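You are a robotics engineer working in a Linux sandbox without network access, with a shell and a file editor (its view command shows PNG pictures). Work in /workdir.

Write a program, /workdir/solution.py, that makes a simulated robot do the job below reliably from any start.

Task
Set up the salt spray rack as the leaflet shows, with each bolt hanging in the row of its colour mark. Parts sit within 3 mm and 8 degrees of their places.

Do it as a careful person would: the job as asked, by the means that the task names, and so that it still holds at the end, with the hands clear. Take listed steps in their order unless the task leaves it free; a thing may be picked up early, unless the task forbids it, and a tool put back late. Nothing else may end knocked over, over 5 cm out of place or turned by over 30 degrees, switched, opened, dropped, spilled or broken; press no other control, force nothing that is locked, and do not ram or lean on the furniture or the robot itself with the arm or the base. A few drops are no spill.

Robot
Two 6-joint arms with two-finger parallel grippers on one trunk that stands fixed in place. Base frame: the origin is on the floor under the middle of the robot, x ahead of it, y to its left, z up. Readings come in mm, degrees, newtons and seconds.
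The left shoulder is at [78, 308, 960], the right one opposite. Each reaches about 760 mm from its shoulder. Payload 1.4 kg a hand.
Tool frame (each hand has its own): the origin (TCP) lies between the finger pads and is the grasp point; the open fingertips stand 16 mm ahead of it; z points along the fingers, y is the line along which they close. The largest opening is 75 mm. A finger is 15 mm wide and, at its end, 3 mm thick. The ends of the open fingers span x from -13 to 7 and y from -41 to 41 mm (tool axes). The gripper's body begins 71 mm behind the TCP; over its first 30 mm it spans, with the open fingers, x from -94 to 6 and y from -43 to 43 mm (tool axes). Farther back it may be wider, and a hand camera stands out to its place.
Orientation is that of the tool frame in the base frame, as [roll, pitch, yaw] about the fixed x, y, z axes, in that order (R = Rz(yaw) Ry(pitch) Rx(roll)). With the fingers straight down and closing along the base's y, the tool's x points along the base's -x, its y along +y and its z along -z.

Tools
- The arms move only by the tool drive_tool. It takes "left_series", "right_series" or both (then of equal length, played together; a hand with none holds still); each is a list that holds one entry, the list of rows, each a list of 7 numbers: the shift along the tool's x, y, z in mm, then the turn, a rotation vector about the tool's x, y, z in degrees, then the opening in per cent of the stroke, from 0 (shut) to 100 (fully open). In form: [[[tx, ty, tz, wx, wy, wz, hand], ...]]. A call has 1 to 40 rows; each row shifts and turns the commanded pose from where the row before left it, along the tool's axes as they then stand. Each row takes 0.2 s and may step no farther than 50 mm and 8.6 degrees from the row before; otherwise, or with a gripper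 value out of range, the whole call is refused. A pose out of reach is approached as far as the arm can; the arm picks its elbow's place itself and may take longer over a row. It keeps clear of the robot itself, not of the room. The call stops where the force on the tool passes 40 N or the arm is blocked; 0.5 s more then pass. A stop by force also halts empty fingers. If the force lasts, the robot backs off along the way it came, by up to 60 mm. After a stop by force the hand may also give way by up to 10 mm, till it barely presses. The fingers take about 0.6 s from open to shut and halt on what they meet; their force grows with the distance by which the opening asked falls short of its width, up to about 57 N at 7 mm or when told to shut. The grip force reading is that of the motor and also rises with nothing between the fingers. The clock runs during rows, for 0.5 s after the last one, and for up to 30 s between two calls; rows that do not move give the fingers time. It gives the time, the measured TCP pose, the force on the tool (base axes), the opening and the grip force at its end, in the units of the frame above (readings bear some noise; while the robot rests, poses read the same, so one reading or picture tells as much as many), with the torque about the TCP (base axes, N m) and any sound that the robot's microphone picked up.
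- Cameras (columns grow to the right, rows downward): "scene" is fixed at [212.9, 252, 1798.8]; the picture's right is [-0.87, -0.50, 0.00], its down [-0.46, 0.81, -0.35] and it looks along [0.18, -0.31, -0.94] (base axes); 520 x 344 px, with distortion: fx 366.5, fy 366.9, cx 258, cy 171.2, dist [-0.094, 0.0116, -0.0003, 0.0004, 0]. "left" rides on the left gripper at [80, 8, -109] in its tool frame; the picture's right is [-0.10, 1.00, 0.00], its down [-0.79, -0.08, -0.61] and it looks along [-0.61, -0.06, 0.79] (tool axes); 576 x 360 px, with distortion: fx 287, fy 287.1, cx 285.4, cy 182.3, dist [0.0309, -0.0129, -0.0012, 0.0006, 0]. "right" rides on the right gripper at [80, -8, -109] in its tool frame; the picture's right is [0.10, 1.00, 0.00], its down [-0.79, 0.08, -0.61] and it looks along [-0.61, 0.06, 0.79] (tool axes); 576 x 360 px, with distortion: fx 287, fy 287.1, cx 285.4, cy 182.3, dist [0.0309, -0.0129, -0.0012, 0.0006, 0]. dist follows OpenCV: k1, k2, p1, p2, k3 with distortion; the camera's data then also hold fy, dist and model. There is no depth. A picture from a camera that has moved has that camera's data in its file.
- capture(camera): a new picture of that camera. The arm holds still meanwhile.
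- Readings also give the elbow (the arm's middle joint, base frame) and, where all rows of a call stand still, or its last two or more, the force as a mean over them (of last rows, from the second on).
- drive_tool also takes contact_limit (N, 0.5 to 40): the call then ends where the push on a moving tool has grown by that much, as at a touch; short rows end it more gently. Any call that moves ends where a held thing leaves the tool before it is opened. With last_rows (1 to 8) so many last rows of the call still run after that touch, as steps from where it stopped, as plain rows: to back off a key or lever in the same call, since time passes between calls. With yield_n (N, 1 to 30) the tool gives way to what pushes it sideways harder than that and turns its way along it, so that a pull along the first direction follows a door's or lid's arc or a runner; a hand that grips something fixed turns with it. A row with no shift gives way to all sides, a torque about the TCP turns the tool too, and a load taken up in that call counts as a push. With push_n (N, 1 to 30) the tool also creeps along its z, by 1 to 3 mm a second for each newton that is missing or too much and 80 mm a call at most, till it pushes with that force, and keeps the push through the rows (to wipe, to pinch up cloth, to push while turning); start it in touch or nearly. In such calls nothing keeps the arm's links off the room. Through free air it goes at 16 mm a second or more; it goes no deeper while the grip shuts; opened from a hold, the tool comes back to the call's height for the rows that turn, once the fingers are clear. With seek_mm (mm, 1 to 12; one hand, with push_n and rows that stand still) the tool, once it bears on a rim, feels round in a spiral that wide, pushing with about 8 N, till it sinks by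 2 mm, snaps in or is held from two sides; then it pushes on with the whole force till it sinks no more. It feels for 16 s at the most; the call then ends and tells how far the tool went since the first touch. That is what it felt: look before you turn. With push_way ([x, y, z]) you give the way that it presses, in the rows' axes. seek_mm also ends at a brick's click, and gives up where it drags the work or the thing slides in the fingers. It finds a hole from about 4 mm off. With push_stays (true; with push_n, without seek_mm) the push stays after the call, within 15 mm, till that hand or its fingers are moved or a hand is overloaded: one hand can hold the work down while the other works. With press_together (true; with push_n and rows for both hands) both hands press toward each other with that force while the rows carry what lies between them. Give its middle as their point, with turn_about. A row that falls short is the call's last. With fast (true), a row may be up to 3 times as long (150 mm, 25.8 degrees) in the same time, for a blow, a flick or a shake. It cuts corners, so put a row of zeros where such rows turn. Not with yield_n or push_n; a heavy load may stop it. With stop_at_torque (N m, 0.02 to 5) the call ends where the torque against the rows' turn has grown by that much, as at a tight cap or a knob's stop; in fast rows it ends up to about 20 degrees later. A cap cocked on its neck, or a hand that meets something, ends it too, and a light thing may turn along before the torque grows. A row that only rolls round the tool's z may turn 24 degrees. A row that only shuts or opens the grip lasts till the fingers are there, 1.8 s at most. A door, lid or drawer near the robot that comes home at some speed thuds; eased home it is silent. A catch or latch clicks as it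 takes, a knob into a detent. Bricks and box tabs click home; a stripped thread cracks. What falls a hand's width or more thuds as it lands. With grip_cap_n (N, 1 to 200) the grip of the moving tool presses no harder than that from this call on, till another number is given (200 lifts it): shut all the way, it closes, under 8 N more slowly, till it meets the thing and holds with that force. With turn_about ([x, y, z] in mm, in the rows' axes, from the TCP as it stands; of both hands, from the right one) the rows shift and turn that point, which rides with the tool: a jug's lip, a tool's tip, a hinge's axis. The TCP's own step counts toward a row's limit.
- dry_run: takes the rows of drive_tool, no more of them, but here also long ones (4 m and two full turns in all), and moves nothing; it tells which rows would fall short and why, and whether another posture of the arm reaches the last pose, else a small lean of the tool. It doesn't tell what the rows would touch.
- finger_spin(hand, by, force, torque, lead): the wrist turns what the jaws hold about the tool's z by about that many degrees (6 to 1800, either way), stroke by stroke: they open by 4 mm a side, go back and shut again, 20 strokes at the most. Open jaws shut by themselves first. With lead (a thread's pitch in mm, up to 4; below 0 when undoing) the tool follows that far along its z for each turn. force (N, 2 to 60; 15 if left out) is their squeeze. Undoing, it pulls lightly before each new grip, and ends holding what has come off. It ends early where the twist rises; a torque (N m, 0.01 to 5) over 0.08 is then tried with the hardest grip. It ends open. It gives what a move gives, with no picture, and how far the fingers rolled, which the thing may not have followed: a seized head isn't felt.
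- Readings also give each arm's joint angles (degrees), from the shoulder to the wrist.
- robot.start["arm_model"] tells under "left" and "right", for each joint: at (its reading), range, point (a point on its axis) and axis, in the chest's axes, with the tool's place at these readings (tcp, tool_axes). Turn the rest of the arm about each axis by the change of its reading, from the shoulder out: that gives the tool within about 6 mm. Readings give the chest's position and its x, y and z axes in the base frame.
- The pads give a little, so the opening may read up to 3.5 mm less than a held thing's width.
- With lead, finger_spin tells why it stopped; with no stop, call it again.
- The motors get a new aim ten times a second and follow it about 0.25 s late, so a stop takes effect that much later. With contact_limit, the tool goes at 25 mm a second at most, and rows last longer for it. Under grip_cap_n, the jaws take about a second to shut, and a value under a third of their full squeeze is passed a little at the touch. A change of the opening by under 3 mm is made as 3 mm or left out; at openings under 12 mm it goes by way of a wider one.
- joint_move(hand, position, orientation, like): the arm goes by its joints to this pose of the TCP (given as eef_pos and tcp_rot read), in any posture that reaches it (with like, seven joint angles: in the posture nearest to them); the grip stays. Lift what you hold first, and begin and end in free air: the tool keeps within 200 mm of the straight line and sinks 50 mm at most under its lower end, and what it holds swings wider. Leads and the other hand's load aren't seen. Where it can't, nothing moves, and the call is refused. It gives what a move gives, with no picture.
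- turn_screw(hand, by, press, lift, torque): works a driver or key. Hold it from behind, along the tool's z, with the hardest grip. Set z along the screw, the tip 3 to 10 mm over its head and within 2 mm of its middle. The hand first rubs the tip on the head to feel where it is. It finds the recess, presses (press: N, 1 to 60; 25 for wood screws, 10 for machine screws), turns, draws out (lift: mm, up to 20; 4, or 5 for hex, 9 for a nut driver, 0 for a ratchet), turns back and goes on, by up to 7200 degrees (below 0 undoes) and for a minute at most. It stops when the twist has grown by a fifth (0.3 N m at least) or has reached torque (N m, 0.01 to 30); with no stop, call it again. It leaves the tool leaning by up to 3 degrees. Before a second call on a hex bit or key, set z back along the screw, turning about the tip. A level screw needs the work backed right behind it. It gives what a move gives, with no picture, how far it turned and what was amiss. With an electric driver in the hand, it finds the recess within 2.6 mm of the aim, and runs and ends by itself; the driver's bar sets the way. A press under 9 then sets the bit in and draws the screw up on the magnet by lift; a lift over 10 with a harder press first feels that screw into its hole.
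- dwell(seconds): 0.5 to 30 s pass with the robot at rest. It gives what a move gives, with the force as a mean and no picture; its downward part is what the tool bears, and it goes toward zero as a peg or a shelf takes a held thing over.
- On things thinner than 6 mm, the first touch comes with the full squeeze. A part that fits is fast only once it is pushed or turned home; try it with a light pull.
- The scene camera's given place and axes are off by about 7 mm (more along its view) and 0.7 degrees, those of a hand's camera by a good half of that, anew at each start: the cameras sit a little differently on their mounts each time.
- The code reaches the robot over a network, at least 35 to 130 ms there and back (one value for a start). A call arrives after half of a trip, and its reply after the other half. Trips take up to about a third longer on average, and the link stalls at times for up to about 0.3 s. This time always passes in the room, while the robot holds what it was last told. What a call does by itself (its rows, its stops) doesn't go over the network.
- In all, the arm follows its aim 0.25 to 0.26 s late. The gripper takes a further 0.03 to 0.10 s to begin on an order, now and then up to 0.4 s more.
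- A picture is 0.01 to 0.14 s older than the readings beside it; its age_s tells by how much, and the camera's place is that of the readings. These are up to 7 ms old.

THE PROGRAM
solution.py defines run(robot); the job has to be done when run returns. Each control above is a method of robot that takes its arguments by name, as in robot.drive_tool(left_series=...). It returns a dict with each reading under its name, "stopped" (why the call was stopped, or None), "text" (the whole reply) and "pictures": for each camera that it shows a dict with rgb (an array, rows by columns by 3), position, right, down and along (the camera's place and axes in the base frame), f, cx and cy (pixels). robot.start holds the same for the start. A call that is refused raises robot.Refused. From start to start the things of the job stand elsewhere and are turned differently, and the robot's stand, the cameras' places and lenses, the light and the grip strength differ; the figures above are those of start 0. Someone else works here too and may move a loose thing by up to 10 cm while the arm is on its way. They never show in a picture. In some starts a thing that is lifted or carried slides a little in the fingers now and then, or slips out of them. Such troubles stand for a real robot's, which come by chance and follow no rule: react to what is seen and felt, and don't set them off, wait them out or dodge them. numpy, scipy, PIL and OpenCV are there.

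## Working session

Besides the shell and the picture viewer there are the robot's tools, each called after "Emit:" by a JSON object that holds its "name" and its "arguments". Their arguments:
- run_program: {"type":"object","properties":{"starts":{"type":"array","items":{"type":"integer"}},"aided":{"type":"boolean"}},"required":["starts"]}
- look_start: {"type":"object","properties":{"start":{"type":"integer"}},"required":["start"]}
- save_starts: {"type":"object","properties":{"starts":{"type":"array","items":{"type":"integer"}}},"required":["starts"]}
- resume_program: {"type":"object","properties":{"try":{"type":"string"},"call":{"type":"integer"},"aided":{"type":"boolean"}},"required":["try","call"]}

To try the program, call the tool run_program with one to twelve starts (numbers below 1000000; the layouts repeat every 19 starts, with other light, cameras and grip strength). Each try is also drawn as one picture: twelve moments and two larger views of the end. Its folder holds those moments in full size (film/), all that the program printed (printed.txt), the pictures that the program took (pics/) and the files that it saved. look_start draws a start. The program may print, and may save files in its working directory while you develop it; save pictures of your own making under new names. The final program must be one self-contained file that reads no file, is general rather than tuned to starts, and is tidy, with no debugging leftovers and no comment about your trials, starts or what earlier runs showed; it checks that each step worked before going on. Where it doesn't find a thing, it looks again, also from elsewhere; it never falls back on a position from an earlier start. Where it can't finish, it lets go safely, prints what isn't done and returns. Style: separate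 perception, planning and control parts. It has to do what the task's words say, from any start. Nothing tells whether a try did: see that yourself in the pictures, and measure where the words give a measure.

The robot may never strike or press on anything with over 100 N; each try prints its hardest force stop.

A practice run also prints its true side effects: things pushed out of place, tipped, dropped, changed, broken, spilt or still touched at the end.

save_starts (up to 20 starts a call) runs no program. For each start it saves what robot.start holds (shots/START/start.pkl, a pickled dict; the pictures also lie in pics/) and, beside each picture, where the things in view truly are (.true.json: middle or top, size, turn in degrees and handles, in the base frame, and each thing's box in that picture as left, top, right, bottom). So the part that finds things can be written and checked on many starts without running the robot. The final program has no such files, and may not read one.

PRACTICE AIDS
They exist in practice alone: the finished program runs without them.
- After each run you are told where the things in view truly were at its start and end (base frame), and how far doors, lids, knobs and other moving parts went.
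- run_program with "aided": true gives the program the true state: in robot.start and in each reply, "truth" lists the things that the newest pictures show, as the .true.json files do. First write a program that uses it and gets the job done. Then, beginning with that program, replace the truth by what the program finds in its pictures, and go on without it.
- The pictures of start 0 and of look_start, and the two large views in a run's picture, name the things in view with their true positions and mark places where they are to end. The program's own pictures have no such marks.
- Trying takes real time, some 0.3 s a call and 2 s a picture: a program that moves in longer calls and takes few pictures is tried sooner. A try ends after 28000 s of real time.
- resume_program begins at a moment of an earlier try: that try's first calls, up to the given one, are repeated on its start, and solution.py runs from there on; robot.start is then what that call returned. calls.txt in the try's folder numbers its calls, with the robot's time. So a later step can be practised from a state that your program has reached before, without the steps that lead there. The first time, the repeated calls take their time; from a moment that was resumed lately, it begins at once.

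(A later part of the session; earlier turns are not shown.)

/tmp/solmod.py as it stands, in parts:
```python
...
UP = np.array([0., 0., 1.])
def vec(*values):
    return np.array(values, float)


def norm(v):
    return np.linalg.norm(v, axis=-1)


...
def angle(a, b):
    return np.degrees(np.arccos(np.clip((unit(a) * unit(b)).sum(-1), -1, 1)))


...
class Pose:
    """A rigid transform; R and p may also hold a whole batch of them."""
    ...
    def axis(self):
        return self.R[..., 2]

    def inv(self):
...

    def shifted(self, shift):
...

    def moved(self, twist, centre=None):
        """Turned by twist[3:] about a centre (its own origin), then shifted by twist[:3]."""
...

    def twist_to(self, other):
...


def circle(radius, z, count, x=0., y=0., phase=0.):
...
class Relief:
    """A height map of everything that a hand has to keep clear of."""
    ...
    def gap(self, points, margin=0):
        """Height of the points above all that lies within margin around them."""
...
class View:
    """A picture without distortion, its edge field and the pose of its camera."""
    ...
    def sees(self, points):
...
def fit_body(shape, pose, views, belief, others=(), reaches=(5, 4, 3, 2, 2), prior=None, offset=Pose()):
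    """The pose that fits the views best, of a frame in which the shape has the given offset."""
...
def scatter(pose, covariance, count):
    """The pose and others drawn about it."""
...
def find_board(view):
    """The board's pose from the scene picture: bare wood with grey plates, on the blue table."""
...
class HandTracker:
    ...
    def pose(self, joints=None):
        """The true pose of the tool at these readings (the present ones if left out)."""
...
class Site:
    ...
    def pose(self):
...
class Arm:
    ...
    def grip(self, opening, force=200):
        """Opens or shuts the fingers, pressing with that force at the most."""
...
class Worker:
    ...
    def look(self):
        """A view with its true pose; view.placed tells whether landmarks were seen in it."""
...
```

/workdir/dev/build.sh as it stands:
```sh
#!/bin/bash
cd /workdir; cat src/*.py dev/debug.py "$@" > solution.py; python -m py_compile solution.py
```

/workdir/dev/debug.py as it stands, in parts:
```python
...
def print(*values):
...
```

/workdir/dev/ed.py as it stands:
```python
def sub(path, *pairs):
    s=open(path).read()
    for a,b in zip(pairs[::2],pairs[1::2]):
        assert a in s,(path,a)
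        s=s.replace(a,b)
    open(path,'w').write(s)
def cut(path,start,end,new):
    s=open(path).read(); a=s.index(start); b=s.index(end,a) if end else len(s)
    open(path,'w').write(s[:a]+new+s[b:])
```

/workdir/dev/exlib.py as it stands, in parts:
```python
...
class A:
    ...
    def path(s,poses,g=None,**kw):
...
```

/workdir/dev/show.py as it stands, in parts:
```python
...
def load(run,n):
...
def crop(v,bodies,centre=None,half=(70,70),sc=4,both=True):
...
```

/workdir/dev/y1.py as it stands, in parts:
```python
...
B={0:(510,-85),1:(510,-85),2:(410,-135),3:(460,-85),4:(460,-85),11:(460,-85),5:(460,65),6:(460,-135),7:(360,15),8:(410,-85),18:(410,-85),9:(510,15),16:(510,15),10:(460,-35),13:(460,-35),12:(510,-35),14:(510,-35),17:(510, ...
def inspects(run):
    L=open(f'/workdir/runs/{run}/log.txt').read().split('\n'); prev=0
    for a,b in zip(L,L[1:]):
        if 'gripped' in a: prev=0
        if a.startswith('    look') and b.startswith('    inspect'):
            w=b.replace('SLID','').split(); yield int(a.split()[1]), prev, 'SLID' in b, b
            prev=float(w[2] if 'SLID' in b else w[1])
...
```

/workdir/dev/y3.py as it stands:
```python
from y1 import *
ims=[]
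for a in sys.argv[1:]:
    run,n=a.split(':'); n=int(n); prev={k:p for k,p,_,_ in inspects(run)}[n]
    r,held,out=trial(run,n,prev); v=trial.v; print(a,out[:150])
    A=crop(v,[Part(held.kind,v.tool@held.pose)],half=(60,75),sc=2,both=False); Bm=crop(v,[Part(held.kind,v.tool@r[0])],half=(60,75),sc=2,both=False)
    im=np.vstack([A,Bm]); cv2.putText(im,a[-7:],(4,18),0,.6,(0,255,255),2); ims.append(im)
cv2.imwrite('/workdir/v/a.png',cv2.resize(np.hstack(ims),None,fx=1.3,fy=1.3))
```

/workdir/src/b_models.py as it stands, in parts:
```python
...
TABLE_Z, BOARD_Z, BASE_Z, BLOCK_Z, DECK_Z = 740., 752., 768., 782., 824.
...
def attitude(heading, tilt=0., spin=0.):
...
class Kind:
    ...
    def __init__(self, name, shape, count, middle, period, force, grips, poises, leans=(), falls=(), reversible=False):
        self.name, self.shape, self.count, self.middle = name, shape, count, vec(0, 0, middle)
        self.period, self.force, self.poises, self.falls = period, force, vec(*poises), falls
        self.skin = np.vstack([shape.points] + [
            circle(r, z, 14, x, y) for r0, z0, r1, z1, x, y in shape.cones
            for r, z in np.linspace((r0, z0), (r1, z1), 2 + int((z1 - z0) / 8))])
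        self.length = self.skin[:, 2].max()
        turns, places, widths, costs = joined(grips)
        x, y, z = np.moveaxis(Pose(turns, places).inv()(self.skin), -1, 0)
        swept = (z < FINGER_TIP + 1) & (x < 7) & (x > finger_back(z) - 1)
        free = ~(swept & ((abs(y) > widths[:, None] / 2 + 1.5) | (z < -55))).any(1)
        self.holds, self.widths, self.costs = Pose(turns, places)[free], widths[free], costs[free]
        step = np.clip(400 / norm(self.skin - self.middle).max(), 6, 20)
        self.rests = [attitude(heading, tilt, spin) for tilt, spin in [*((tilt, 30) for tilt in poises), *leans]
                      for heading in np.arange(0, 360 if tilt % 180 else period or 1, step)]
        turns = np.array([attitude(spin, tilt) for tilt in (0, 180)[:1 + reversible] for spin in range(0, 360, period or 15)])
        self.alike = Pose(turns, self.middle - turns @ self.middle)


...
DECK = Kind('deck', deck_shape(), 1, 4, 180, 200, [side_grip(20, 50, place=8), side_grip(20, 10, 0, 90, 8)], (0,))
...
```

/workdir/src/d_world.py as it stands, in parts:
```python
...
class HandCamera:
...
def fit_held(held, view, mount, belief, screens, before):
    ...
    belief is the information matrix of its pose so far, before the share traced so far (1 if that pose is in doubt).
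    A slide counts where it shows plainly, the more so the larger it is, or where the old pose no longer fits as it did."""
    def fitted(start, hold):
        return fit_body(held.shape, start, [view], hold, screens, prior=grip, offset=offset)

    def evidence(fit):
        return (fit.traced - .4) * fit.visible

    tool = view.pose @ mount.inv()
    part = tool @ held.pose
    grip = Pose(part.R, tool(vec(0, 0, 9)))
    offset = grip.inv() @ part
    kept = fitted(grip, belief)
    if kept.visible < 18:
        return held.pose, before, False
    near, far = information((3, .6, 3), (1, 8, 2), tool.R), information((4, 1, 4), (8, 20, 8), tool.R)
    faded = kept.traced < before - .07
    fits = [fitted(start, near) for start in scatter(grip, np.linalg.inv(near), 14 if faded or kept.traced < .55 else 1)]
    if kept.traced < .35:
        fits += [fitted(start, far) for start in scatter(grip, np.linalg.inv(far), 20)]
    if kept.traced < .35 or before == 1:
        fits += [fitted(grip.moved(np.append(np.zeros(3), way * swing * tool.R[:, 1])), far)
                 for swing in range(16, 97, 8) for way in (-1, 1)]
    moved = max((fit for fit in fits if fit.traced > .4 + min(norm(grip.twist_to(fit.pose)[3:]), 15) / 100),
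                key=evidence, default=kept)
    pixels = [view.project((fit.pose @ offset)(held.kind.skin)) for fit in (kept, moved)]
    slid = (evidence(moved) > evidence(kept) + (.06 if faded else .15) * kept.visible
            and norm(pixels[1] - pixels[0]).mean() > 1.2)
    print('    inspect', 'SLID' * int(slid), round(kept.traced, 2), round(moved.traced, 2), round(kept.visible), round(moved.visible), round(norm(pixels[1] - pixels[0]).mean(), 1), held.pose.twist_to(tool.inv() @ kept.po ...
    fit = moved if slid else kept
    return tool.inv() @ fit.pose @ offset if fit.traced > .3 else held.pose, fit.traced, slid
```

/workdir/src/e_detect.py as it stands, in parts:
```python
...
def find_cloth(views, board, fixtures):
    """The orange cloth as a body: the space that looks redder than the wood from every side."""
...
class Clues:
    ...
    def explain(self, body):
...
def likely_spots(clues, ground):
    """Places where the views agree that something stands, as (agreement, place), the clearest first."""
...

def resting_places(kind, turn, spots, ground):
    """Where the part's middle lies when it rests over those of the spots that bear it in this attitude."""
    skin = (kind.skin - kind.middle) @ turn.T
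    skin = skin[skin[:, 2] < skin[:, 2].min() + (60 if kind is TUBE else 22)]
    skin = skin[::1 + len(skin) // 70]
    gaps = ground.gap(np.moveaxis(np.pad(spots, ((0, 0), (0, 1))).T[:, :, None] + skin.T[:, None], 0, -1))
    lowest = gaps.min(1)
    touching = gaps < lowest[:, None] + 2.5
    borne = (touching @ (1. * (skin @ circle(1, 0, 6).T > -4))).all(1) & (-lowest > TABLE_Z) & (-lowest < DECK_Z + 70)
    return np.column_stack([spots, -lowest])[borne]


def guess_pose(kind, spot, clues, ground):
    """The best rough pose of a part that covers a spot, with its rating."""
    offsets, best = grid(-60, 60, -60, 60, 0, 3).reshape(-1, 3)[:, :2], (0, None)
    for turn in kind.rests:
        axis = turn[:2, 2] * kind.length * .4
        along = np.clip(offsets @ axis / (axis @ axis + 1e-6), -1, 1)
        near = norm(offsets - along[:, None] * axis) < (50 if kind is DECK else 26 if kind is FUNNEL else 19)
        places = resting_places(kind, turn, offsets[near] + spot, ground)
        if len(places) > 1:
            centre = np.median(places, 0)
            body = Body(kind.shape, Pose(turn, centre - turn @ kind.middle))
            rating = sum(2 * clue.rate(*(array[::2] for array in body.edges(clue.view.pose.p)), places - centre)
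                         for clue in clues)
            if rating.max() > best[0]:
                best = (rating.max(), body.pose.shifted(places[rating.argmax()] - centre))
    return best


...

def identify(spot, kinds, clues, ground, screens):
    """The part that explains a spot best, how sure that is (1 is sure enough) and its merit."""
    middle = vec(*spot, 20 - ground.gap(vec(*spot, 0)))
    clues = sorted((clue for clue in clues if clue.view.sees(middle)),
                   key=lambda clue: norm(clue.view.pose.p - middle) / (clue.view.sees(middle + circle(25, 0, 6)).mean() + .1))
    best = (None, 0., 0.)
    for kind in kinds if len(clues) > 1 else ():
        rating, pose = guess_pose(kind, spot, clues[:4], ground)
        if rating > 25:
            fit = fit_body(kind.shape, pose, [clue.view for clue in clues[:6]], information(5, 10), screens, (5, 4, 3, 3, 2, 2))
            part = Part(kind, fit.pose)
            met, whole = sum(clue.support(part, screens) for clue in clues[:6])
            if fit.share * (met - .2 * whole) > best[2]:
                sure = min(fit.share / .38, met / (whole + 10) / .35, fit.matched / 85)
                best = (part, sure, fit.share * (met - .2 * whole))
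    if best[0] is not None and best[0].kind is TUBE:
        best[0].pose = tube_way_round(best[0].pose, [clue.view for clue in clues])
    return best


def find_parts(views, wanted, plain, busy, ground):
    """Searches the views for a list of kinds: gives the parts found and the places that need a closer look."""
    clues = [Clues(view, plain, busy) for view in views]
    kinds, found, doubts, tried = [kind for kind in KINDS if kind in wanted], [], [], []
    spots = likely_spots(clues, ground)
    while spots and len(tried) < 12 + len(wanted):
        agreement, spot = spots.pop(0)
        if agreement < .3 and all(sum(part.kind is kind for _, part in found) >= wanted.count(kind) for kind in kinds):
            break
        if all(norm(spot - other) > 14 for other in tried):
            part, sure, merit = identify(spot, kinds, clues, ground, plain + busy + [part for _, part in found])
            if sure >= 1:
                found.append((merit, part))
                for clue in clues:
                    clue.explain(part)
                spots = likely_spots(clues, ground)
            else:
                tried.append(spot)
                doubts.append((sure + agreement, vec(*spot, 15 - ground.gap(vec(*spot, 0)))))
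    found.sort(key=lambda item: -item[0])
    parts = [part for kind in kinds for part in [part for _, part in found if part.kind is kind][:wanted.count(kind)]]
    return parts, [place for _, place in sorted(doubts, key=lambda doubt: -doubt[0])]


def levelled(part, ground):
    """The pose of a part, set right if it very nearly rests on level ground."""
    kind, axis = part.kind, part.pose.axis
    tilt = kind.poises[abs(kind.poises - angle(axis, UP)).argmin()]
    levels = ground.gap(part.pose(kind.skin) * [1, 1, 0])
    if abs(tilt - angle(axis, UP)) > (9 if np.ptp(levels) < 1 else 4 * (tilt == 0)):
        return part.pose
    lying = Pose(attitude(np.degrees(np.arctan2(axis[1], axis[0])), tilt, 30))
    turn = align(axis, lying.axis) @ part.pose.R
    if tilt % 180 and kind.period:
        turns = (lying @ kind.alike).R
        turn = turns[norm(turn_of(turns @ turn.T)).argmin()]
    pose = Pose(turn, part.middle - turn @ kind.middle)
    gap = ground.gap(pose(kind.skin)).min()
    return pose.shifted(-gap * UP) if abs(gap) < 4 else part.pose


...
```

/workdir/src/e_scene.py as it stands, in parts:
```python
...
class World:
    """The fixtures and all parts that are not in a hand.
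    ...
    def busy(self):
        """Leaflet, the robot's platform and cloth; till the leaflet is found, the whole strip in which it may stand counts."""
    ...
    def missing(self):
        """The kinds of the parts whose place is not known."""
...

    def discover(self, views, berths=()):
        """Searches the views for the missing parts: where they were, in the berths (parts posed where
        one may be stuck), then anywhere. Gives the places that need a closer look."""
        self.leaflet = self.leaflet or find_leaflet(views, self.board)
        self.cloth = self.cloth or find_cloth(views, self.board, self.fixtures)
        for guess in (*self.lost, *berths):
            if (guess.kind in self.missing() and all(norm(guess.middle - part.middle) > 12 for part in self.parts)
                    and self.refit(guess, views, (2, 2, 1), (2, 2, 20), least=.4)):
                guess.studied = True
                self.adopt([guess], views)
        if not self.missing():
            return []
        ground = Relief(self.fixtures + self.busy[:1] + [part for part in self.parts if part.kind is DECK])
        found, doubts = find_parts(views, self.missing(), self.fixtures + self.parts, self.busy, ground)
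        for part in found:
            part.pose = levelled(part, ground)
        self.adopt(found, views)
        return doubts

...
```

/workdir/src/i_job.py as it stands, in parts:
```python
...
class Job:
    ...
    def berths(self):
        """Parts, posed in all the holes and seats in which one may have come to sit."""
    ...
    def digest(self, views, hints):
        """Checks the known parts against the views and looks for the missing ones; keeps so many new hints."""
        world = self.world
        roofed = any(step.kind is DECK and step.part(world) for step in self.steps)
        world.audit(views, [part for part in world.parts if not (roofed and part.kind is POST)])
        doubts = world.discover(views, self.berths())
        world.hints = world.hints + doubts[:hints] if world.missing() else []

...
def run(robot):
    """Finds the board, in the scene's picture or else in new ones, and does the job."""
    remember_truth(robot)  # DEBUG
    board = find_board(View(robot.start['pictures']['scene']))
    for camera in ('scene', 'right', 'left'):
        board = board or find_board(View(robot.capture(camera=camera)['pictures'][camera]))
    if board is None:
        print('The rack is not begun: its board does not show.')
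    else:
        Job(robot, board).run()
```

View /workdir/v/a.png

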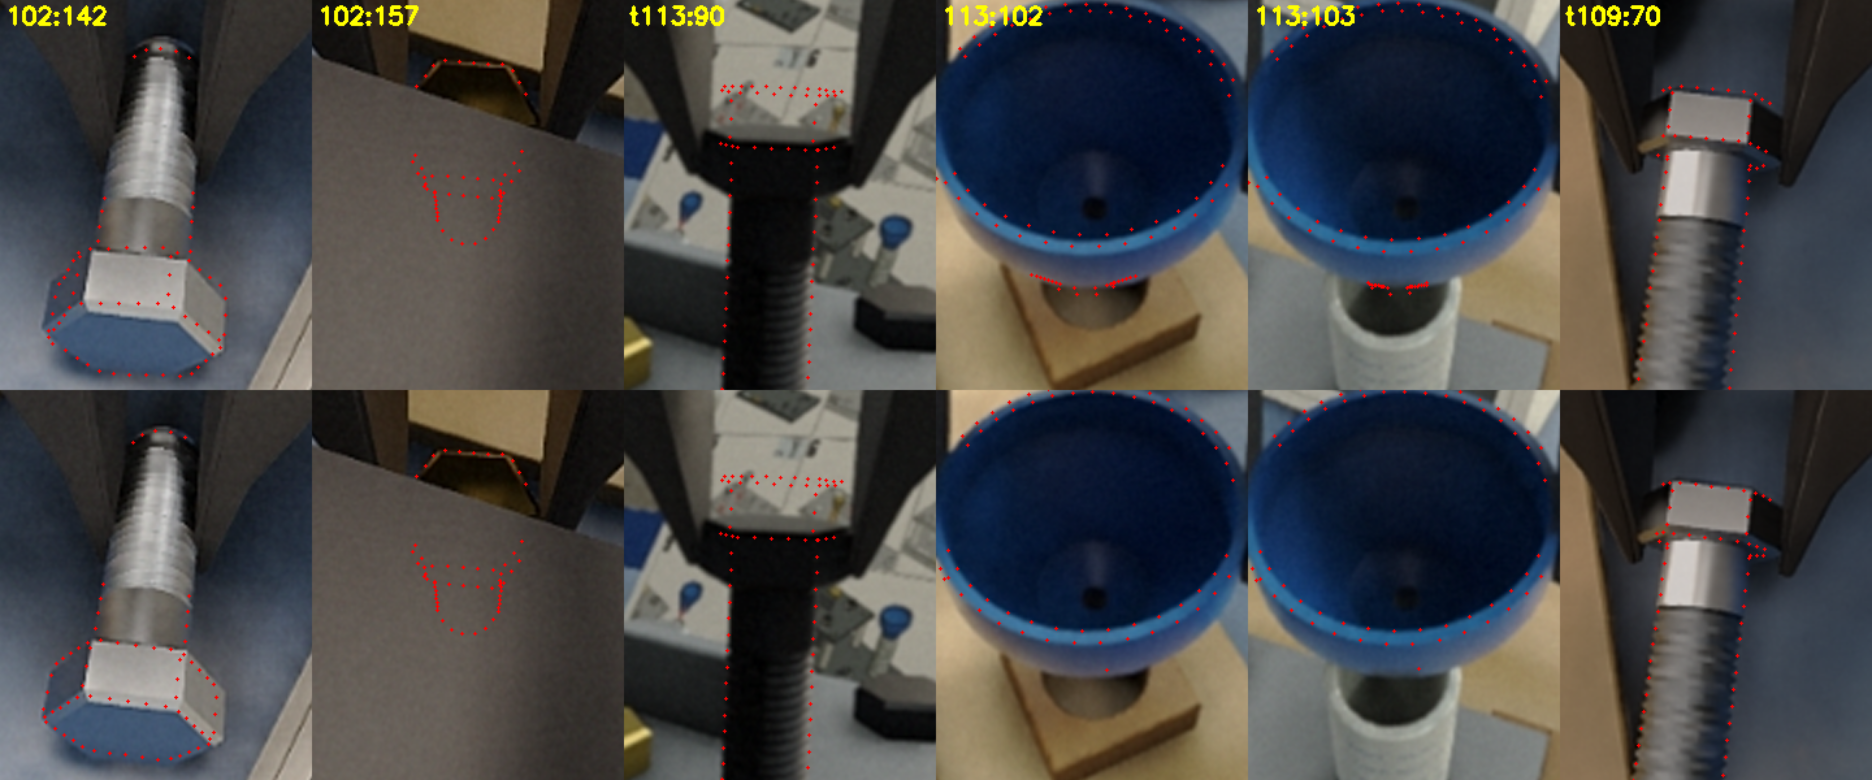

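```bash
cd /workdir/dev; cat > y4.py <<'EOF'
from y1 import *
import os
for run in sorted(os.path.basename(r) for r in glob.glob('/workdir/runs/01[3-6]_start*')):
    if not os.path.exists(f'/workdir/runs/{run}/log.txt'): continue
    for n,prev,was,line in inspects(run):
        w=line.replace('SLID','').split(); k,m,px=float(w[1]),float(w[2]),float(w[4])
        if prev>0 and k<prev-.15 and (was or k<.36) and px>2.5:
            v=load(run,n); p=v.parts[-1]; tw=np.array(re.findall(r'\[(.*?)\]',line)[1].split(),float)
            held=v.tool.inv()@p.pose; new=held.moved(tw); g=vec(0,0,9); d=(new@held.inv())(g)-g
            print(run,n,p.kind.name,'S' if was else '-',prev,k,m,px,'grip shift world',(v.tool.R@d).round(1),'turn tool',tw[3:].round(0),'tilt',angle(p.pose.axis,UP).round(),'tooltilt',angle(v.tool.axis,-UP).round())
EOF
python y4.py
```

```text
013_start3 31 nut S 0.48 0.32 0.65 4.5 grip shift world [ 1.9  1.9 -2.6] turn tool [-0. -0.  0.] tilt 155.0 tooltilt 40.0
014_start101 107 tube S 0.67 0.21 0.56 7.1 grip shift world [ 1.5  0.  -3.8] turn tool [-0.  1.  0.] tilt 0.0 tooltilt 48.0
015_start100 20 nut - 0.43 0.08 0.25 15.5 grip shift world [1.7 2.1 6.9] turn tool [ 1. 12. -2.] tilt 0.0 tooltilt 36.0
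015_start104 87 bolt S 0.75 0.4 0.71 3.0 grip shift world [ 0.3  0.4 -2. ] turn tool [ 0.  1. -0.] tilt 1.0 tooltilt 35.0
015_start104 109 tube S 0.81 0.29 0.59 6.0 grip shift world [-1.4  1.1  0.1] turn tool [ -0. -10.  -1.] tilt 1.0 tooltilt 59.0
015_start110 36 post S 0.63 0.45 0.53 3.3 grip shift world [-0.5  0.7 -0.5] turn tool [-0.  4.  0.] tilt 0.0 tooltilt 10.0
015_start110 37 post S 0.53 0.36 0.57 3.6 grip shift world [ 0.4 -1.4  0.1] turn tool [ 1. -4. -0.] tilt 0.0 tooltilt 14.0
015_start110 61 bolt S 0.66 0.44 0.69 3.4 grip shift world [-0.  -0.1  2. ] turn tool [-0. -0. -0.] tilt 4.0 tooltilt 33.0
015_start110 62 bolt S 0.69 0.45 0.68 2.8 grip shift world [ 0.1 -0.2  2. ] turn tool [-0.  0. -0.] tilt 3.0 tooltilt 32.0
015_start110 64 bolt S 0.68 0.47 0.69 3.1 grip shift world [ 0.1 -0.1  2.1] turn tool [-0.  0. -0.] tilt 3.0 tooltilt 36.0
015_start110 66 bolt S 0.72 0.47 0.67 3.0 grip shift world [-0.1  0.3  2.1] turn tool [-0.  0. -0.] tilt 2.0 tooltilt 36.0
015_start110 67 bolt S 0.67 0.47 0.66 3.1 grip shift world [ 0.  -0.1  2. ] turn tool [-0. -0. -0.] tilt 1.0 tooltilt 35.0
015_start110 68 bolt S 0.66 0.47 0.68 3.1 grip shift world [ 0.1 -0.1  2. ] turn tool [-0.  0. -0.] tilt 1.0 tooltilt 35.0
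015_start110 69 bolt S 0.68 0.48 0.66 3.1 grip shift world [-0. -0.  2.] turn tool [-0.  0.  0.] tilt 0.0 tooltilt 35.0
015_start110 70 bolt S 0.66 0.47 0.68 3.2 grip shift world [ 0.1 -0.1  2. ] turn tool [-0. -0. -0.] tilt 0.0 tooltilt 35.0
015_start110 71 bolt S 0.68 0.48 0.69 3.4 grip shift world [ 0.1 -0.3  1.9] turn tool [-0. -0. -0.] tilt 0.0 tooltilt 35.0
015_start110 72 bolt S 0.69 0.47 0.67 2.9 grip shift world [-0.1  0.3  2.1] turn tool [-0.  0. -0.] tilt 0.0 tooltilt 34.0
015_start110 73 bolt S 0.67 0.46 0.68 3.0 grip shift world [-0.  0.  2.] turn tool [-0. -0. -0.] tilt 0.0 tooltilt 34.0
015_start110 74 bolt S 0.68 0.48 0.69 3.0 grip shift world [-0.1  0.2  2.1] turn tool [-0.  0. -0.] tilt 0.0 tooltilt 34.0
015_start110 75 bolt S 0.69 0.49 0.69 2.9 grip shift world [-0.1  0.2  2. ] turn tool [-0.  0. -0.] tilt 1.0 tooltilt 34.0
015_start110 91 bolt S 0.67 0.45 0.65 3.0 grip shift world [-0.1  0.   2.1] turn tool [-0. -0.  0.] tilt 3.0 tooltilt 32.0
015_start110 93 bolt S 0.63 0.46 0.71 3.5 grip shift world [ 0.3 -0.9  1.9] turn tool [-0.  0.  0.] tilt 2.0 tooltilt 34.0
015_start110 96 bolt S 0.72 0.54 0.73 3.3 grip shift world [ 0.2 -0.2  2. ] turn tool [-0.  0. -0.] tilt 2.0 tooltilt 38.0
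015_start110 97 bolt S 0.73 0.5 0.74 2.7 grip shift world [-0.1  0.1  2.1] turn tool [-0.  1. -0.] tilt 2.0 tooltilt 37.0
015_start110 98 bolt S 0.74 0.52 0.75 3.2 grip shift world [ 0.1 -0.1  2. ] turn tool [-0.  0. -0.] tilt 1.0 tooltilt 37.0
015_start110 99 bolt S 0.75 0.5 0.71 3.3 grip shift world [ 0.1 -0.2  2. ] turn tool [-0. -0. -0.] tilt 1.0 tooltilt 38.0
015_start110 100 bolt S 0.71 0.51 0.74 2.8 grip shift world [-0.1  0.1  2. ] turn tool [-0.  0. -0.] tilt 0.0 tooltilt 37.0
015_start110 101 bolt S 0.74 0.5 0.72 3.0 grip shift world [ 0.1 -0.1  2. ] turn tool [-0.  0. -0.] tilt 1.0 tooltilt 37.0
015_start110 102 bolt S 0.72 0.52 0.76 2.8 grip shift world [-0. -0.  2.] turn tool [-0.  0. -0.] tilt 0.0 tooltilt 37.0
015_start110 103 bolt S 0.76 0.48 0.74 2.9 grip shift world [0. 0. 2.] turn tool [-0.  0. -0.] tilt 0.0 tooltilt 37.0
015_start113 115 bolt S 0.71 0.44 0.51 3.7 grip shift world [ 0.7  0.4 -1.1] turn tool [ 0.  6. -1.] tilt 2.0 tooltilt 48.0
016_start109 98 bolt S 0.46 0.22 0.44 6.3 grip shift world [1.8 3.4 3.8] turn tool [-1.  1. -1.] tilt 1.0 tooltilt 74.0
016_start109 103 bolt S 0.57 0.32 0.41 9.0 grip shift world [-1.9 -0.1 -0.3] turn tool [ -0. -24.   3.] tilt 1.0 tooltilt 75.0
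016_start113 90 bolt S 0.44 0.21 0.45 10.2 grip shift world [ 1.7  1.2 -6.6] turn tool [-1. -7.  0.] tilt 1.0 tooltilt 49.0
016_start113 97 tube S 0.66 0.37 0.62 3.1 grip shift world [-0.3 -0.2  0.6] turn tool [-0.  4.  0.] tilt 1.0 tooltilt 10.0
```

```bash
cd /workdir/dev; cat > e_tmp.py <<'EOF'
from ed import *
S='../src/'
sub(S+'d_world.py','''    def fitted(start, hold):
        return fit_body(held.shape, start, [view], hold, screens, prior=grip, offset=offset)
''','''    def fitted(start, hold, prior=None):
        return fit_body(held.shape, start, [view], hold, screens, prior=prior, offset=offset)
''','''    fits = [fitted(start, near) for start in scatter(grip, np.linalg.inv(near), 14 if faded or kept.traced < .55 else 1)]
    if kept.traced < .35:
        fits += [fitted(start, far) for start in scatter(grip, np.linalg.inv(far), 20)]
    if kept.traced < .35 or before == 1:
        fits += [fitted(grip.moved(np.append(np.zeros(3), way * swing * tool.R[:, 1])), far)
''','''    fits = [fitted(grip, near)]
    if faded or kept.traced < .55:
        fits += [fitted(start, near, grip) for start in scatter(grip, np.linalg.inv(near), 12)[1:]]
        fits += [fitted(grip.shifted(-drop * UP), near) for drop in (3, 5.5, 8, 11)]
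    if kept.traced < .35:
        fits += [fitted(start, far, grip) for start in scatter(grip, np.linalg.inv(far), 20)]
    if kept.traced < .35 or before == 1:
        fits += [fitted(grip.moved(np.append(np.zeros(3), way * swing * tool.R[:, 1])), far, grip)
''')
EOF
python e_tmp.py; rm e_tmp.py; python y3.py 016_start113:90 016_start109:98 015_start100:20 014_start101:107 015_start113:115 016_start109:103;  (python y1.py 016_start102 016_start97 016_start99 016_start113 015_start104 015_start96 > /tmp/a.txt 2>&1 &  python y1.py 016_start109 016_start110 016_start111 016_start106 014_start98 015_start103 > /tmp/b.txt 2>&1; wait); cat /tmp/a.txt /tmp/b.txt | grep -vE "was NOW|^016|^01"| cut -c1-130
```

```text
016_start113:90 inspect SLID 0.21 0.52 77 77 16.1 [ 0.01  0.05  0.01 -0.02 -0.    0.03] [ 5.67 -0.07  5.41 -0.08 -0.18  0.12]
016_start109:98 inspect  0.22 0.22 58 58 0.0 [ 0.   -0.04  0.01  0.01 -0.01 -0.02] [ 0.   -0.04  0.01  0.01 -0.01 -0.02]
015_start100:20 
014_start101:107 inspect SLID 0.21 0.61 75 77 8.5 [-0.02 -0.24  0.01  0.1  -0.02 -0.11] [ 1.21 -0.04  5.99 -0.06 -3.59  0.28]
015_start113:115 inspect SLID 0.44 0.5 76 77 3.7 [ 0.01 -0.01  0.02 -0.   -0.01  0.01] [ 3.54 -0.53 -2.58  0.11  5.49 -0.51]
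016_start109:103 inspect SLID 0.37 0.44 50 50 1.4 [ 0.02 -0.09  0.02  0.03 -0.01 -0.07] [ 2.02 -0.94 -3.93  0.14  2.79 -0.75]
102 157 bolt was     
   forced 159 bolt SLID 0.72 0.64 31 53 22.4 [32.37  1.53 13.53 -1.06 36.87 -0.13]
   forced 160 bolt SLID 0.72 0.64 31 53 22.2 [32.07  1.63 13.69 -1.27 36.72 -0.04]
   forced 161 bolt SLID 0.74 0.65 31 52 22.4 [31.58  1.44 14.71 -1.19 37.11 -0.15]
   forced 162 bolt SLID 0.74 0.67 31 54 22.4 [30.75  1.38 15.65 -1.03 37.03 -0.34]
   forced 165 bolt SLID 0.75 0.66 31 51 22.4 [30.64  1.42 15.7  -1.13 36.94 -0.21]
   forced 168 bolt SLID 0.75 0.68 31 50 22.3 [30.61  1.23 15.61 -0.93 36.85 -0.14]
   forced 174 bolt SLID 0.73 0.64 31 53 22.5 [30.94  1.09 15.48 -0.78 37.08 -0.11]
   forced 177 bolt SLID 0.67 0.7 31 50 18.7 [24.6   1.55 14.57 -1.15 29.8  -0.54]
t97 36 post     NOW SLID 0.54 0.68 39 45 2.9 [-2.5  -0.26 -0.88  0.1  -0.93 -0.1 ]
t99 38 post was      0.5 0.61 52 52 1.8 [-0.08 -0.09  1.82  0.07 -0.38 -0.14]
   forced 66 bolt SLID 0.38 0.54 61 51 4.3 [-5.78  1.5  10.02  0.08 -8.66  2.15]
t99 72 bolt     NOW SLID 0.45 0.61 41 41 1.7 [ 2.27  0.79 -0.82 -0.64  2.05  0.22]
   forced 75 bolt SLID 0.58 0.67 56 60 4.5 [ 7.47 -0.68 -2.19  0.82  7.57 -0.95]
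113 102 funnel     NOW SLID 0.38 0.74 80 64 4.0 [-3.11 -1.97 -0.94  1.79 -4.33  0.08]
   forced 75 bolt SLID 0.18 0.61 63 64 5.3 [ 6.25 -2.93 -5.81  2.01 10.44 -2.24]
109 70 bolt     NOW SLID 0.39 0.55 70 70 2.1 [-2.54  1.62  5.98 -0.37 -6.6   1.76]
   forced 96 bolt SLID 0.28 0.51 59 58 5.7 [-4.5   0.01  5.   -1.8  -6.64 -0.99]
109 98 bolt was      0.22 0.22 58 58 0.0 [ 0.   -0.04  0.01  0.01 -0.01 -0.02]
109 101 bolt was      0.57 0.59 60 61 0.3 [-0.2  -0.08 -0.09 -0.02  0.97 -0.2 ]
109 104 bolt was      0.37 0.48 59 53 5.4 [ 6.24 -1.09 -5.42  0.24  7.5  -1.28]
   forced 105 bolt SLID 0.5 0.58 60 59 4.0 [  5.42  -0.83 -10.31  -0.13  15.15  -1.29]
109 107 bolt was      0.43 0.54 60 60 1.2 [ 0.54 -0.16 -2.46  0.04  1.69 -0.14]
109 109 bolt was      0.54 0.55 60 60 0.2 [ 0.15  0.09 -0.31 -0.01 -0.19  0.2 ]
109 111 bolt was      0.53 0.54 60 60 0.6 [-0.46 -0.09  0.29  0.03 -0.96 -0.14]
109 112 bolt was      0.54 0.57 60 60 0.5 [ 0.45  0.03 -0.44 -0.    0.47  0.1 ]
109 120 bolt was      0.45 0.54 60 59 5.3 [ 6.32 -0.93 -8.34  0.08  8.97 -0.66]
   forced 120 bolt SLID 0.45 0.54 60 59 5.3 [ 6.32 -0.93 -8.34  0.08  8.97 -0.66]
110 105 tube     NOW SLID 0.5 0.7 37 41 1.4 [-2.9   0.02  2.86 -0.02 -1.11  0.02]
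111 52 bolt     NOW SLID 0.59 0.67 64 64 1.2 [ 0.43  0.16 -1.52 -0.03  3.09  0.24]
111 93 tube         
106 59 bolt         
106 60 bolt     NOW SLID 0.49 0.66 32 32 1.8 [-2.62 -0.08  1.92 -0.03 -0.99 -0.1 ]
   forced 66 bolt SLID 0.46 0.51 68 71 7.9 [ 3.59 -0.41  6.59  6.63 -7.7  -3.96]
   forced 81 bolt SLID 0.54 0.64 70 70 3.0 [-0.42  0.02 -0.96 -7.27  1.57  3.59]
t98 54 nut was      0.37 0.37 38 38 0.0 [-0.17 -1.18  0.23  0.25  0.15  1.18]
   forced 54 nut SLID 0.29 0.69 38 39 3.6 [-0.27 -0.03 -1.19 -8.08  1.16  3.74]
   forced 65 nut SLID 0.58 0.72 45 51 2.4 [-0.03 -0.92  2.8   1.74  7.18  0.43]
   forced 115 bolt SLID 0.39 0.71 49 31 17.3 [20.17 -1.89 16.75  4.66 27.2  -2.78]
   forced 118 bolt SLID 0.48 0.64 51 60 5.8 [-4.65 -2.15 -5.15  8.56 -7.26 -2.39]
103 14 nut     NOW SLID 0.26 0.57 49 48 3.6 [-2.2  -0.23  0.21  1.    1.39  0.02]
   forced 36 post SLID 0.43 0.53 60 62 4.2 [ 6.63  0.41 -3.19 -0.22  6.91  0.25]
103 68 bolt was      0.47 0.54 56 51 4.1 [-7.42 -0.13  1.52 -0.02 -7.42 -0.07]
```

View /workdir/v/a.png

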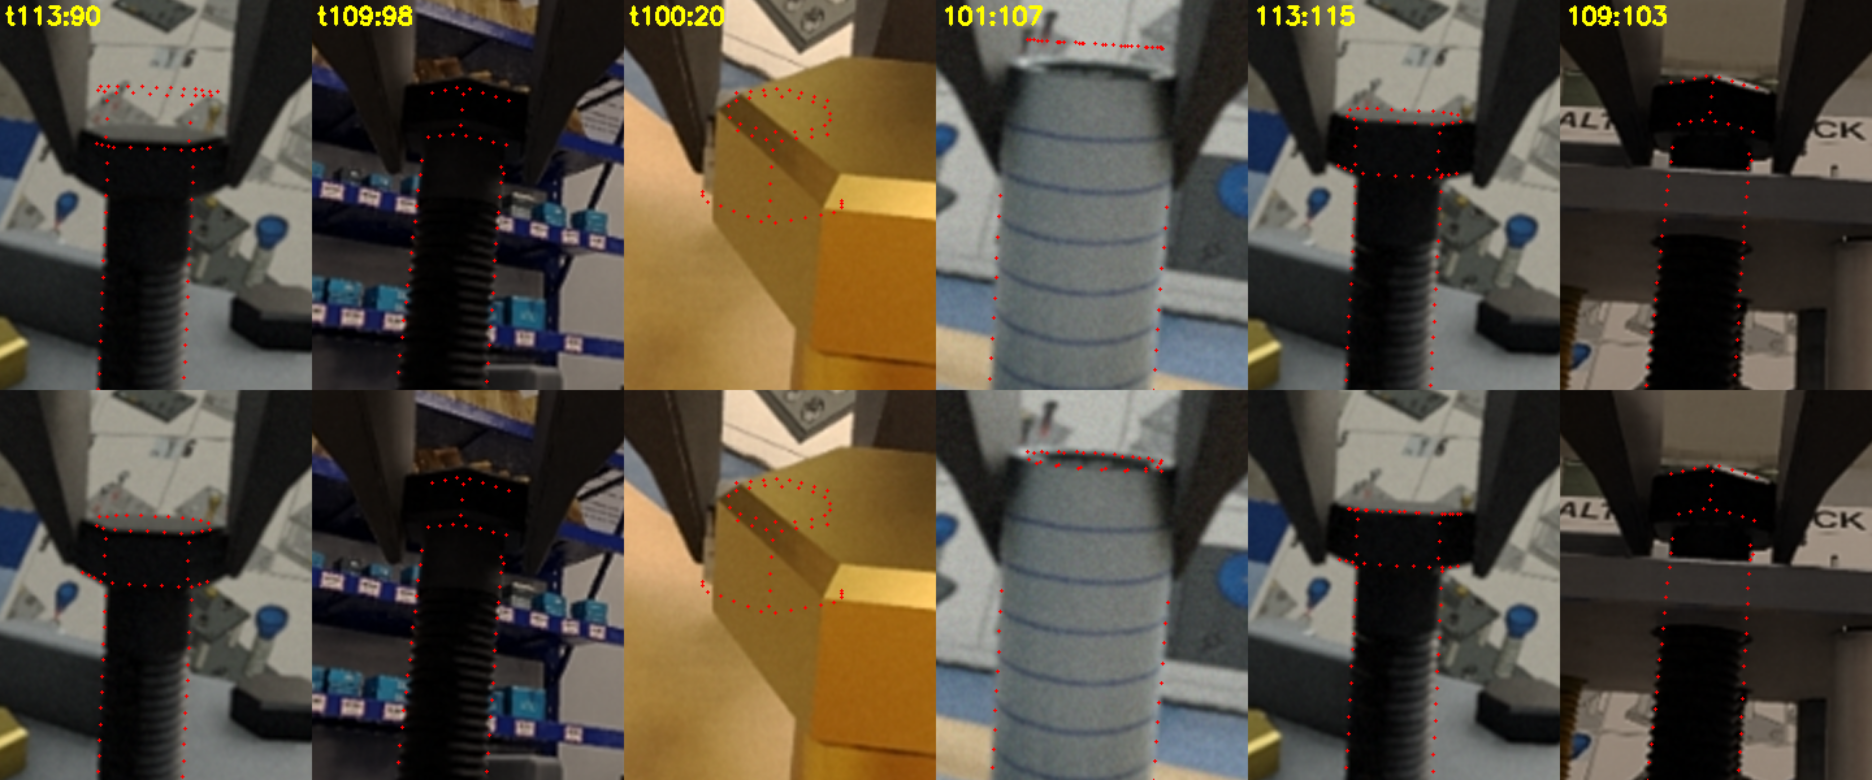

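```bash
cd /workdir/dev; cat > e_tmp.py <<'EOF'
from ed import *
S='../src/'
sub(S+'d_world.py','''    moved = max((fit for fit in fits if fit.traced > .4 + min(norm(grip.twist_to(fit.pose)[3:]), 15) / 100),
                key=evidence, default=kept)
''','''    moved = max(filter(is_plain, fits), key=evidence, default=kept)
''','''    tool = view.pose @ mount.inv()
    part = tool @ held.pose
''','''    def is_plain(fit):
        return fit.traced * min(fit.visible / kept.visible, 1) > .4 + min(norm(grip.twist_to(fit.pose)[3:]), 15) / 100

    tool = view.pose @ mount.inv()
    part = tool @ held.pose
''')
sub(S+'b_models.py','''        turns = np.array([attitude(spin, tilt) for tilt in (0, 180)''','''        self.slants = [attitude(heading, tilt, spin) for tilt in range(13, 90 if reversible else 170, 13)
                       for heading in np.arange(0, 360, step / np.sin(np.radians(tilt))) for spin in range(0, period or 1, 30)]
        turns = np.array([attitude(spin, tilt) for tilt in (0, 180)''')
sub(S+'e_detect.py','''def resting_places(kind, turn, spots, ground):
    """Where the part's middle lies when it rests over those of the spots that bear it in this attitude."""''',
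'''def resting_places(kind, turn, spots, ground, propped):
    """Where the part's middle lies when it rests over those of the spots that bear it in this attitude.
    A propped part may lean on anything, and stand in a hollow."""''',
'''    borne = (touching @ (1. * (skin @ circle(1, 0, 6).T > -4))).all(1) & (-lowest > TABLE_Z) & (-lowest < DECK_Z + 70)
    return np.column_stack([spots, -lowest])[borne]
''','''    borne = propped | (touching @ (1. * (skin @ circle(1, 0, 6).T > -4))).all(1)
    places = np.column_stack([spots, -lowest])[borne & (-lowest > TABLE_Z) & (-lowest < DECK_Z + 70)]
    return np.vstack([places - sunk * UP for sunk in ((0, 5, 10) if propped else (0,))])
''',"def guess_pose(kind, spot, clues, ground):","def guess_pose(kind, spot, clues, ground, propped):",
"    for turn in kind.rests:","    for turn in kind.slants if propped else kind.rests:",
"offsets[near] + spot, ground)","offsets[near] + spot, ground, propped)",
"def identify(spot, kinds, clues, ground, screens):","def identify(spot, kinds, clues, ground, screens, propped=False):",
"clues[:4], ground)","clues[:4], ground, propped)",
'''def find_parts(views, wanted, plain, busy, ground):
    """Searches the views for a list of kinds: gives the parts found and the places that need a closer look."""
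''','''def find_parts(views, wanted, plain, busy, ground, thorough):
    """Searches the views for a list of kinds: gives the parts found and the places that need a closer look.
    A thorough search goes over the clearest of those places again, for parts that lean at any slant."""
    def lacking():
        return [kind for kind in kinds if sum(part.kind is kind for _, part in found) < wanted.count(kind)]

    def examine(spot, choice, propped):
        part, sure, merit = identify(spot, choice, clues, ground, plain + busy + [part for _, part in found], propped)
        print('  examine', spot, propped, part and part.kind.name, round(sure, 2), round(merit), part and (part.middle, part.pose.axis))  # DEBUG
        if sure >= 1:
            found.append((merit, part))
            for clue in clues:
                clue.explain(part)
        return sure

''')
cut(S+'e_detect.py',"        if agreement < .3 and all(","\n\ndef levelled",'''        if agreement < .3 and not lacking():
            break
        if all(norm(spot - other) > 14 for other in tried):
            sure = examine(spot, kinds, False)
            if sure >= 1:
                spots = likely_spots(clues, ground)
            else:
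                tried.append(spot)
                doubts.append((sure + agreement, vec(*spot, 15 - ground.gap(vec(*spot, 0)))))
    doubts = [place for _, place in sorted(doubts, key=lambda doubt: -doubt[0])]
    for place in doubts[:3 * thorough]:
        examine(place[:2], [kind for kind in lacking() if kind is not DECK], True)
    found.sort(key=lambda item: -item[0])
    return [part for kind in kinds for part in [part for _, part in found if part.kind is kind][:wanted.count(kind)]], doubts
''')
sub(S+'e_detect.py',"ground, screens, propped=False):","ground, screens, propped):")
sub(S+'e_scene.py',"def discover(self, views, berths=()):","def discover(self, views, berths, thorough):","self.busy, ground)\n","self.busy, ground, thorough)\n")
sub(S+'i_job.py',"world.discover(views, self.berths())","world.discover(views, self.berths(), thorough=bool(self.steps))")
EOF
python e_tmp.py; rm e_tmp.py; cat > y5.py <<'EOF'
from y1 import *
def search(run,ns,drop=None,add=None):
    vs=[load(run,n) for n in ns]; v=vs[-1]; w=World(v.board); bx,by=B[int(run.split('start')[1])%19]; w.platform.pose=v.board@Pose(None,(-bx,-by,0))
    w.parts=list(v.parts)
    t=time.time(); print('==',run,ns[0],[k.name for k in w.missing()+(add or [])])
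    ground = Relief(w.fixtures + w.busy[:1] + [part for part in w.parts if part.kind is DECK])
    w.cloth=find_cloth([load(run,n) for n in range(1,13)],w.board,w.fixtures)
    f,d=find_parts(vs,w.missing()+(add or []),w.fixtures+w.parts,w.busy,ground,True)
    for p in f: print('FOUND',p.kind.name,(v.board.inv()(p.middle)).round(1),p.pose.axis.round(2))
    print(round(time.time()-t),'s'); return f,vs
if __name__=='__main__':
    np.set_printoptions(precision=2,suppress=True)
    ims=[]
    for ns in (range(179,184),range(184,189),range(189,205)):
        f,vs=search('016_start102',list(ns))
        for p in f:
            for v in [v for v in vs if v.sees(p.middle)][:3]: ims.append(crop(v,[p],p.middle,half=(60,60),sc=2,both=False))
    if ims: cv2.imwrite('/workdir/v/a.png',np.hstack(ims[:8]))
EOF
python y5.py | grep -vE "False None" | cut -c1-170
```

```text
== 016_start102 179 ['bolt']
  examine [ 384. -168.] False bolt 0.6 6 (array([ 384.96, -170.51,  784.89]), array([ 0.43, -0.82,  0.38]))
  examine [408. 240.] False bolt 0.67 10 (array([401.26, 254.13, 766.27]), array([ 1.  , -0.01,  0.05]))
  examine [432. 284.] False bolt 0.51 5 (array([406.63, 264.89, 760.17]), array([ 0.97,  0.21, -0.09]))
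  examine [392. 288.] False bolt 0.46 3 (array([430.99, 284.05, 759.1 ]), array([ 0.98, -0.11,  0.15]))
  examine [ 384. -168.] True bolt 0.94 19 (array([ 389.45, -176.35,  781.64]), array([ 0.27, -0.68,  0.68]))
  examine [408. 240.] True bolt 0.42 0 (array([400.8 , 235.87, 775.43]), array([ 0.64, -0.55,  0.53]))
  examine [432. 284.] True bolt 0.4 7 (array([449.56, 300.99, 746.91]), array([ 1.  ,  0.04, -0.02]))
11 s
== 016_start102 184 ['bolt']
  examine [ 468. -416.] False bolt 0.34 4 (array([ 470.82, -432.89,  752.62]), array([0.48, 0.87, 0.06]))
  examine [ 388. -180.] False bolt 0.61 2 (array([ 386.44, -169.78,  784.78]), array([ 0.37, -0.84,  0.41]))
  examine [ 468. -416.] True bolt 0.38 6 (array([ 467.83, -434.24,  754.31]), array([ 0.61,  0.79, -0.03]))
  examine [ 388. -180.] True bolt 1.23 30 (array([ 390.55, -176.98,  781.61]), array([ 0.24, -0.67,  0.71]))
  examine [400. 188.] True None 0.0 0 None
FOUND bolt [  16.6 -177.   781.6] [ 0.24 -0.67  0.71]
7 s
== 016_start102 189 ['bolt']
  examine [ 512. -456.] False bolt 0.47 2 (array([ 517.29, -452.52,  752.34]), array([0.94, 0.32, 0.1 ]))
  examine [ 460. -468.] False bolt 0.53 3 (array([ 482.7 , -462.  ,  752.52]), array([0.96, 0.28, 0.05]))
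  examine [ 384. -168.] False bolt 0.56 0 (array([ 387.49, -171.03,  785.45]), array([ 0.39, -0.84,  0.38]))
  examine [ 512. -456.] True bolt 0.49 2 (array([ 536.39, -464.27,  760.95]), array([-0.64,  0.68,  0.36]))
  examine [ 460. -468.] True bolt 0.69 9 (array([ 474.52, -458.19,  776.97]), array([0.5 , 0.34, 0.8 ]))
  examine [ 384. -168.] True bolt 1.09 37 (array([ 390.18, -176.7 ,  781.27]), array([ 0.27, -0.66,  0.7 ]))
FOUND bolt [  16.2 -176.7  781.3] [ 0.27 -0.66  0.7 ]
17 s
```

```bash
cd /workdir/dev; python - <<'EOF'
from ed import *
sub('../src/i_job.py','''    """Finds the board, in the scene's picture or else in new ones, and does the job."""''','''    """Finds the board, in the scene's picture or else in the hands' pictures, and does the job."""''',
'''    board = find_board(View(robot.start['pictures']['scene']))
    for camera in ('scene', 'right', 'left'):''','''    board = None
    for camera in ('scene', 'scene', 'right', 'left'):''')
EOF
bash build.sh; grep -nE " (95[0-9]|96[0-9])\.[0-9]" ../runs/016_start102/calls.txt | cut -c1-120 | head -20
```

```text
475:475 951.4 s drive_tool
476:476 953.5 s drive_tool
477:477 955.5 s drive_tool
478:478 956.7 s drive_tool
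479:479 958.6 s drive_tool
480:480 958.6 s capture
481:481 963.1 s drive_tool
482:482 963.2 s capture
483:483 965.8 s drive_tool
484:484 965.9 s capture
485:485 968.4 s drive_tool
486:486 968.5 s capture
```

Emit:
{"name": "resume_program", "arguments": {"try": "016_start102", "call": 481}}

```text
start 102: the program ran to its end; ended at 1718 s after 334 calls; force stops 0; side effects: none; picture: runs/017_start102/film.png
truly, at the start (base frame, mm): plated sample nut middle [308.0, -172.0, 759.0], turned -109.0 degrees; plated sample nut middle [489.0, -124.0, 759.0], turned 59.0 degrees; rack post middle [280.0, 365.0, 792.0], turned -90.0 degrees; rack post middle [280.0, 313.0, 792.0], turned -90.0 degrees; rack post middle [280.0, 261.0, 792.0], turned -90.0 degrees; rack post middle [280.0, 209.0, 792.0], turned -90.0 degrees; rack deck middle [410.0, 290.0, 775.0], turned -90.0 degrees; zinc sample bolt middle [369.0, -343.0, 782.0], turned -16.0 degrees; zinc sample bolt middle [548.0, -241.0, 750.0], turned 40.0 degrees; yellow sample bolt middle [189.0, -163.0, 770.0], turned 135.0 degrees; yellow sample bolt middle [240.0, -423.0, 770.0], turned -123.0 degrees; black sample bolt middle [337.0, -240.0, 782.0], turned -87.0 degrees; black sample bolt middle [338.0, -417.0, 770.0], turned 128.0 degrees; fog collector tube middle [513.0, -321.0, 782.0], turned 42.0 degrees; fog collector funnel middle [203.0, -312.0, 764.0], turned -15.0 degrees; salt spray rack base middle [360.0, 15.0, 770.0], turned -90.0 degrees
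truly, at the end (base frame, mm): plated sample nut middle [325.0, -59.0, 775.0], turned -90.0 degrees; plated sample nut middle [325.0, -104.0, 775.0], turned -30.0 degrees; rack post middle [405.0, -14.0, 796.0], turned -147.0 degrees; rack post middle [405.0, 136.0, 796.0], turned -122.0 degrees; rack post middle [317.0, -13.0, 796.0], turned -121.0 degrees; rack post middle [317.0, 136.0, 796.0], turned -103.0 degrees; rack deck middle [361.0, 61.0, 839.0], turned -90.0 degrees; zinc sample bolt middle [395.0, 106.0, 812.0], turned 31.0 degrees; zinc sample bolt middle [327.0, 107.0, 812.0], turned 90.0 degrees; yellow sample bolt middle [328.0, 61.0, 812.0], turned -151.0 degrees; yellow sample bolt middle [395.0, 61.0, 812.0], turned -91.0 degrees; black sample bolt middle [327.0, 16.0, 812.0], turned -29.0 degrees; black sample bolt middle [395.0, 15.0, 812.0], turned -149.0 degrees; fog collector tube middle [388.0, -83.0, 799.0], turned 75.0 degrees; fog collector funnel middle [388.0, -83.0, 854.0], turned 108.0 degrees; orange cloth middle [479.0, -482.0, 761.0], its own corners [[546.0, -455.0, 757.0], [526.0, -567.0, 762.0], [533.0, -511.0, 792.0], [442.0, -396.0, 741.0]], 22% lying open
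a post: the post is not where it was
a post: the post is not where it was
a post: the post is not where it was
a post: the post is not where it was
the deck: the deck is not where it was
the funnel: the fingers missed the funnel
the funnel: the fingers missed the funnel
The rack is set up.
```

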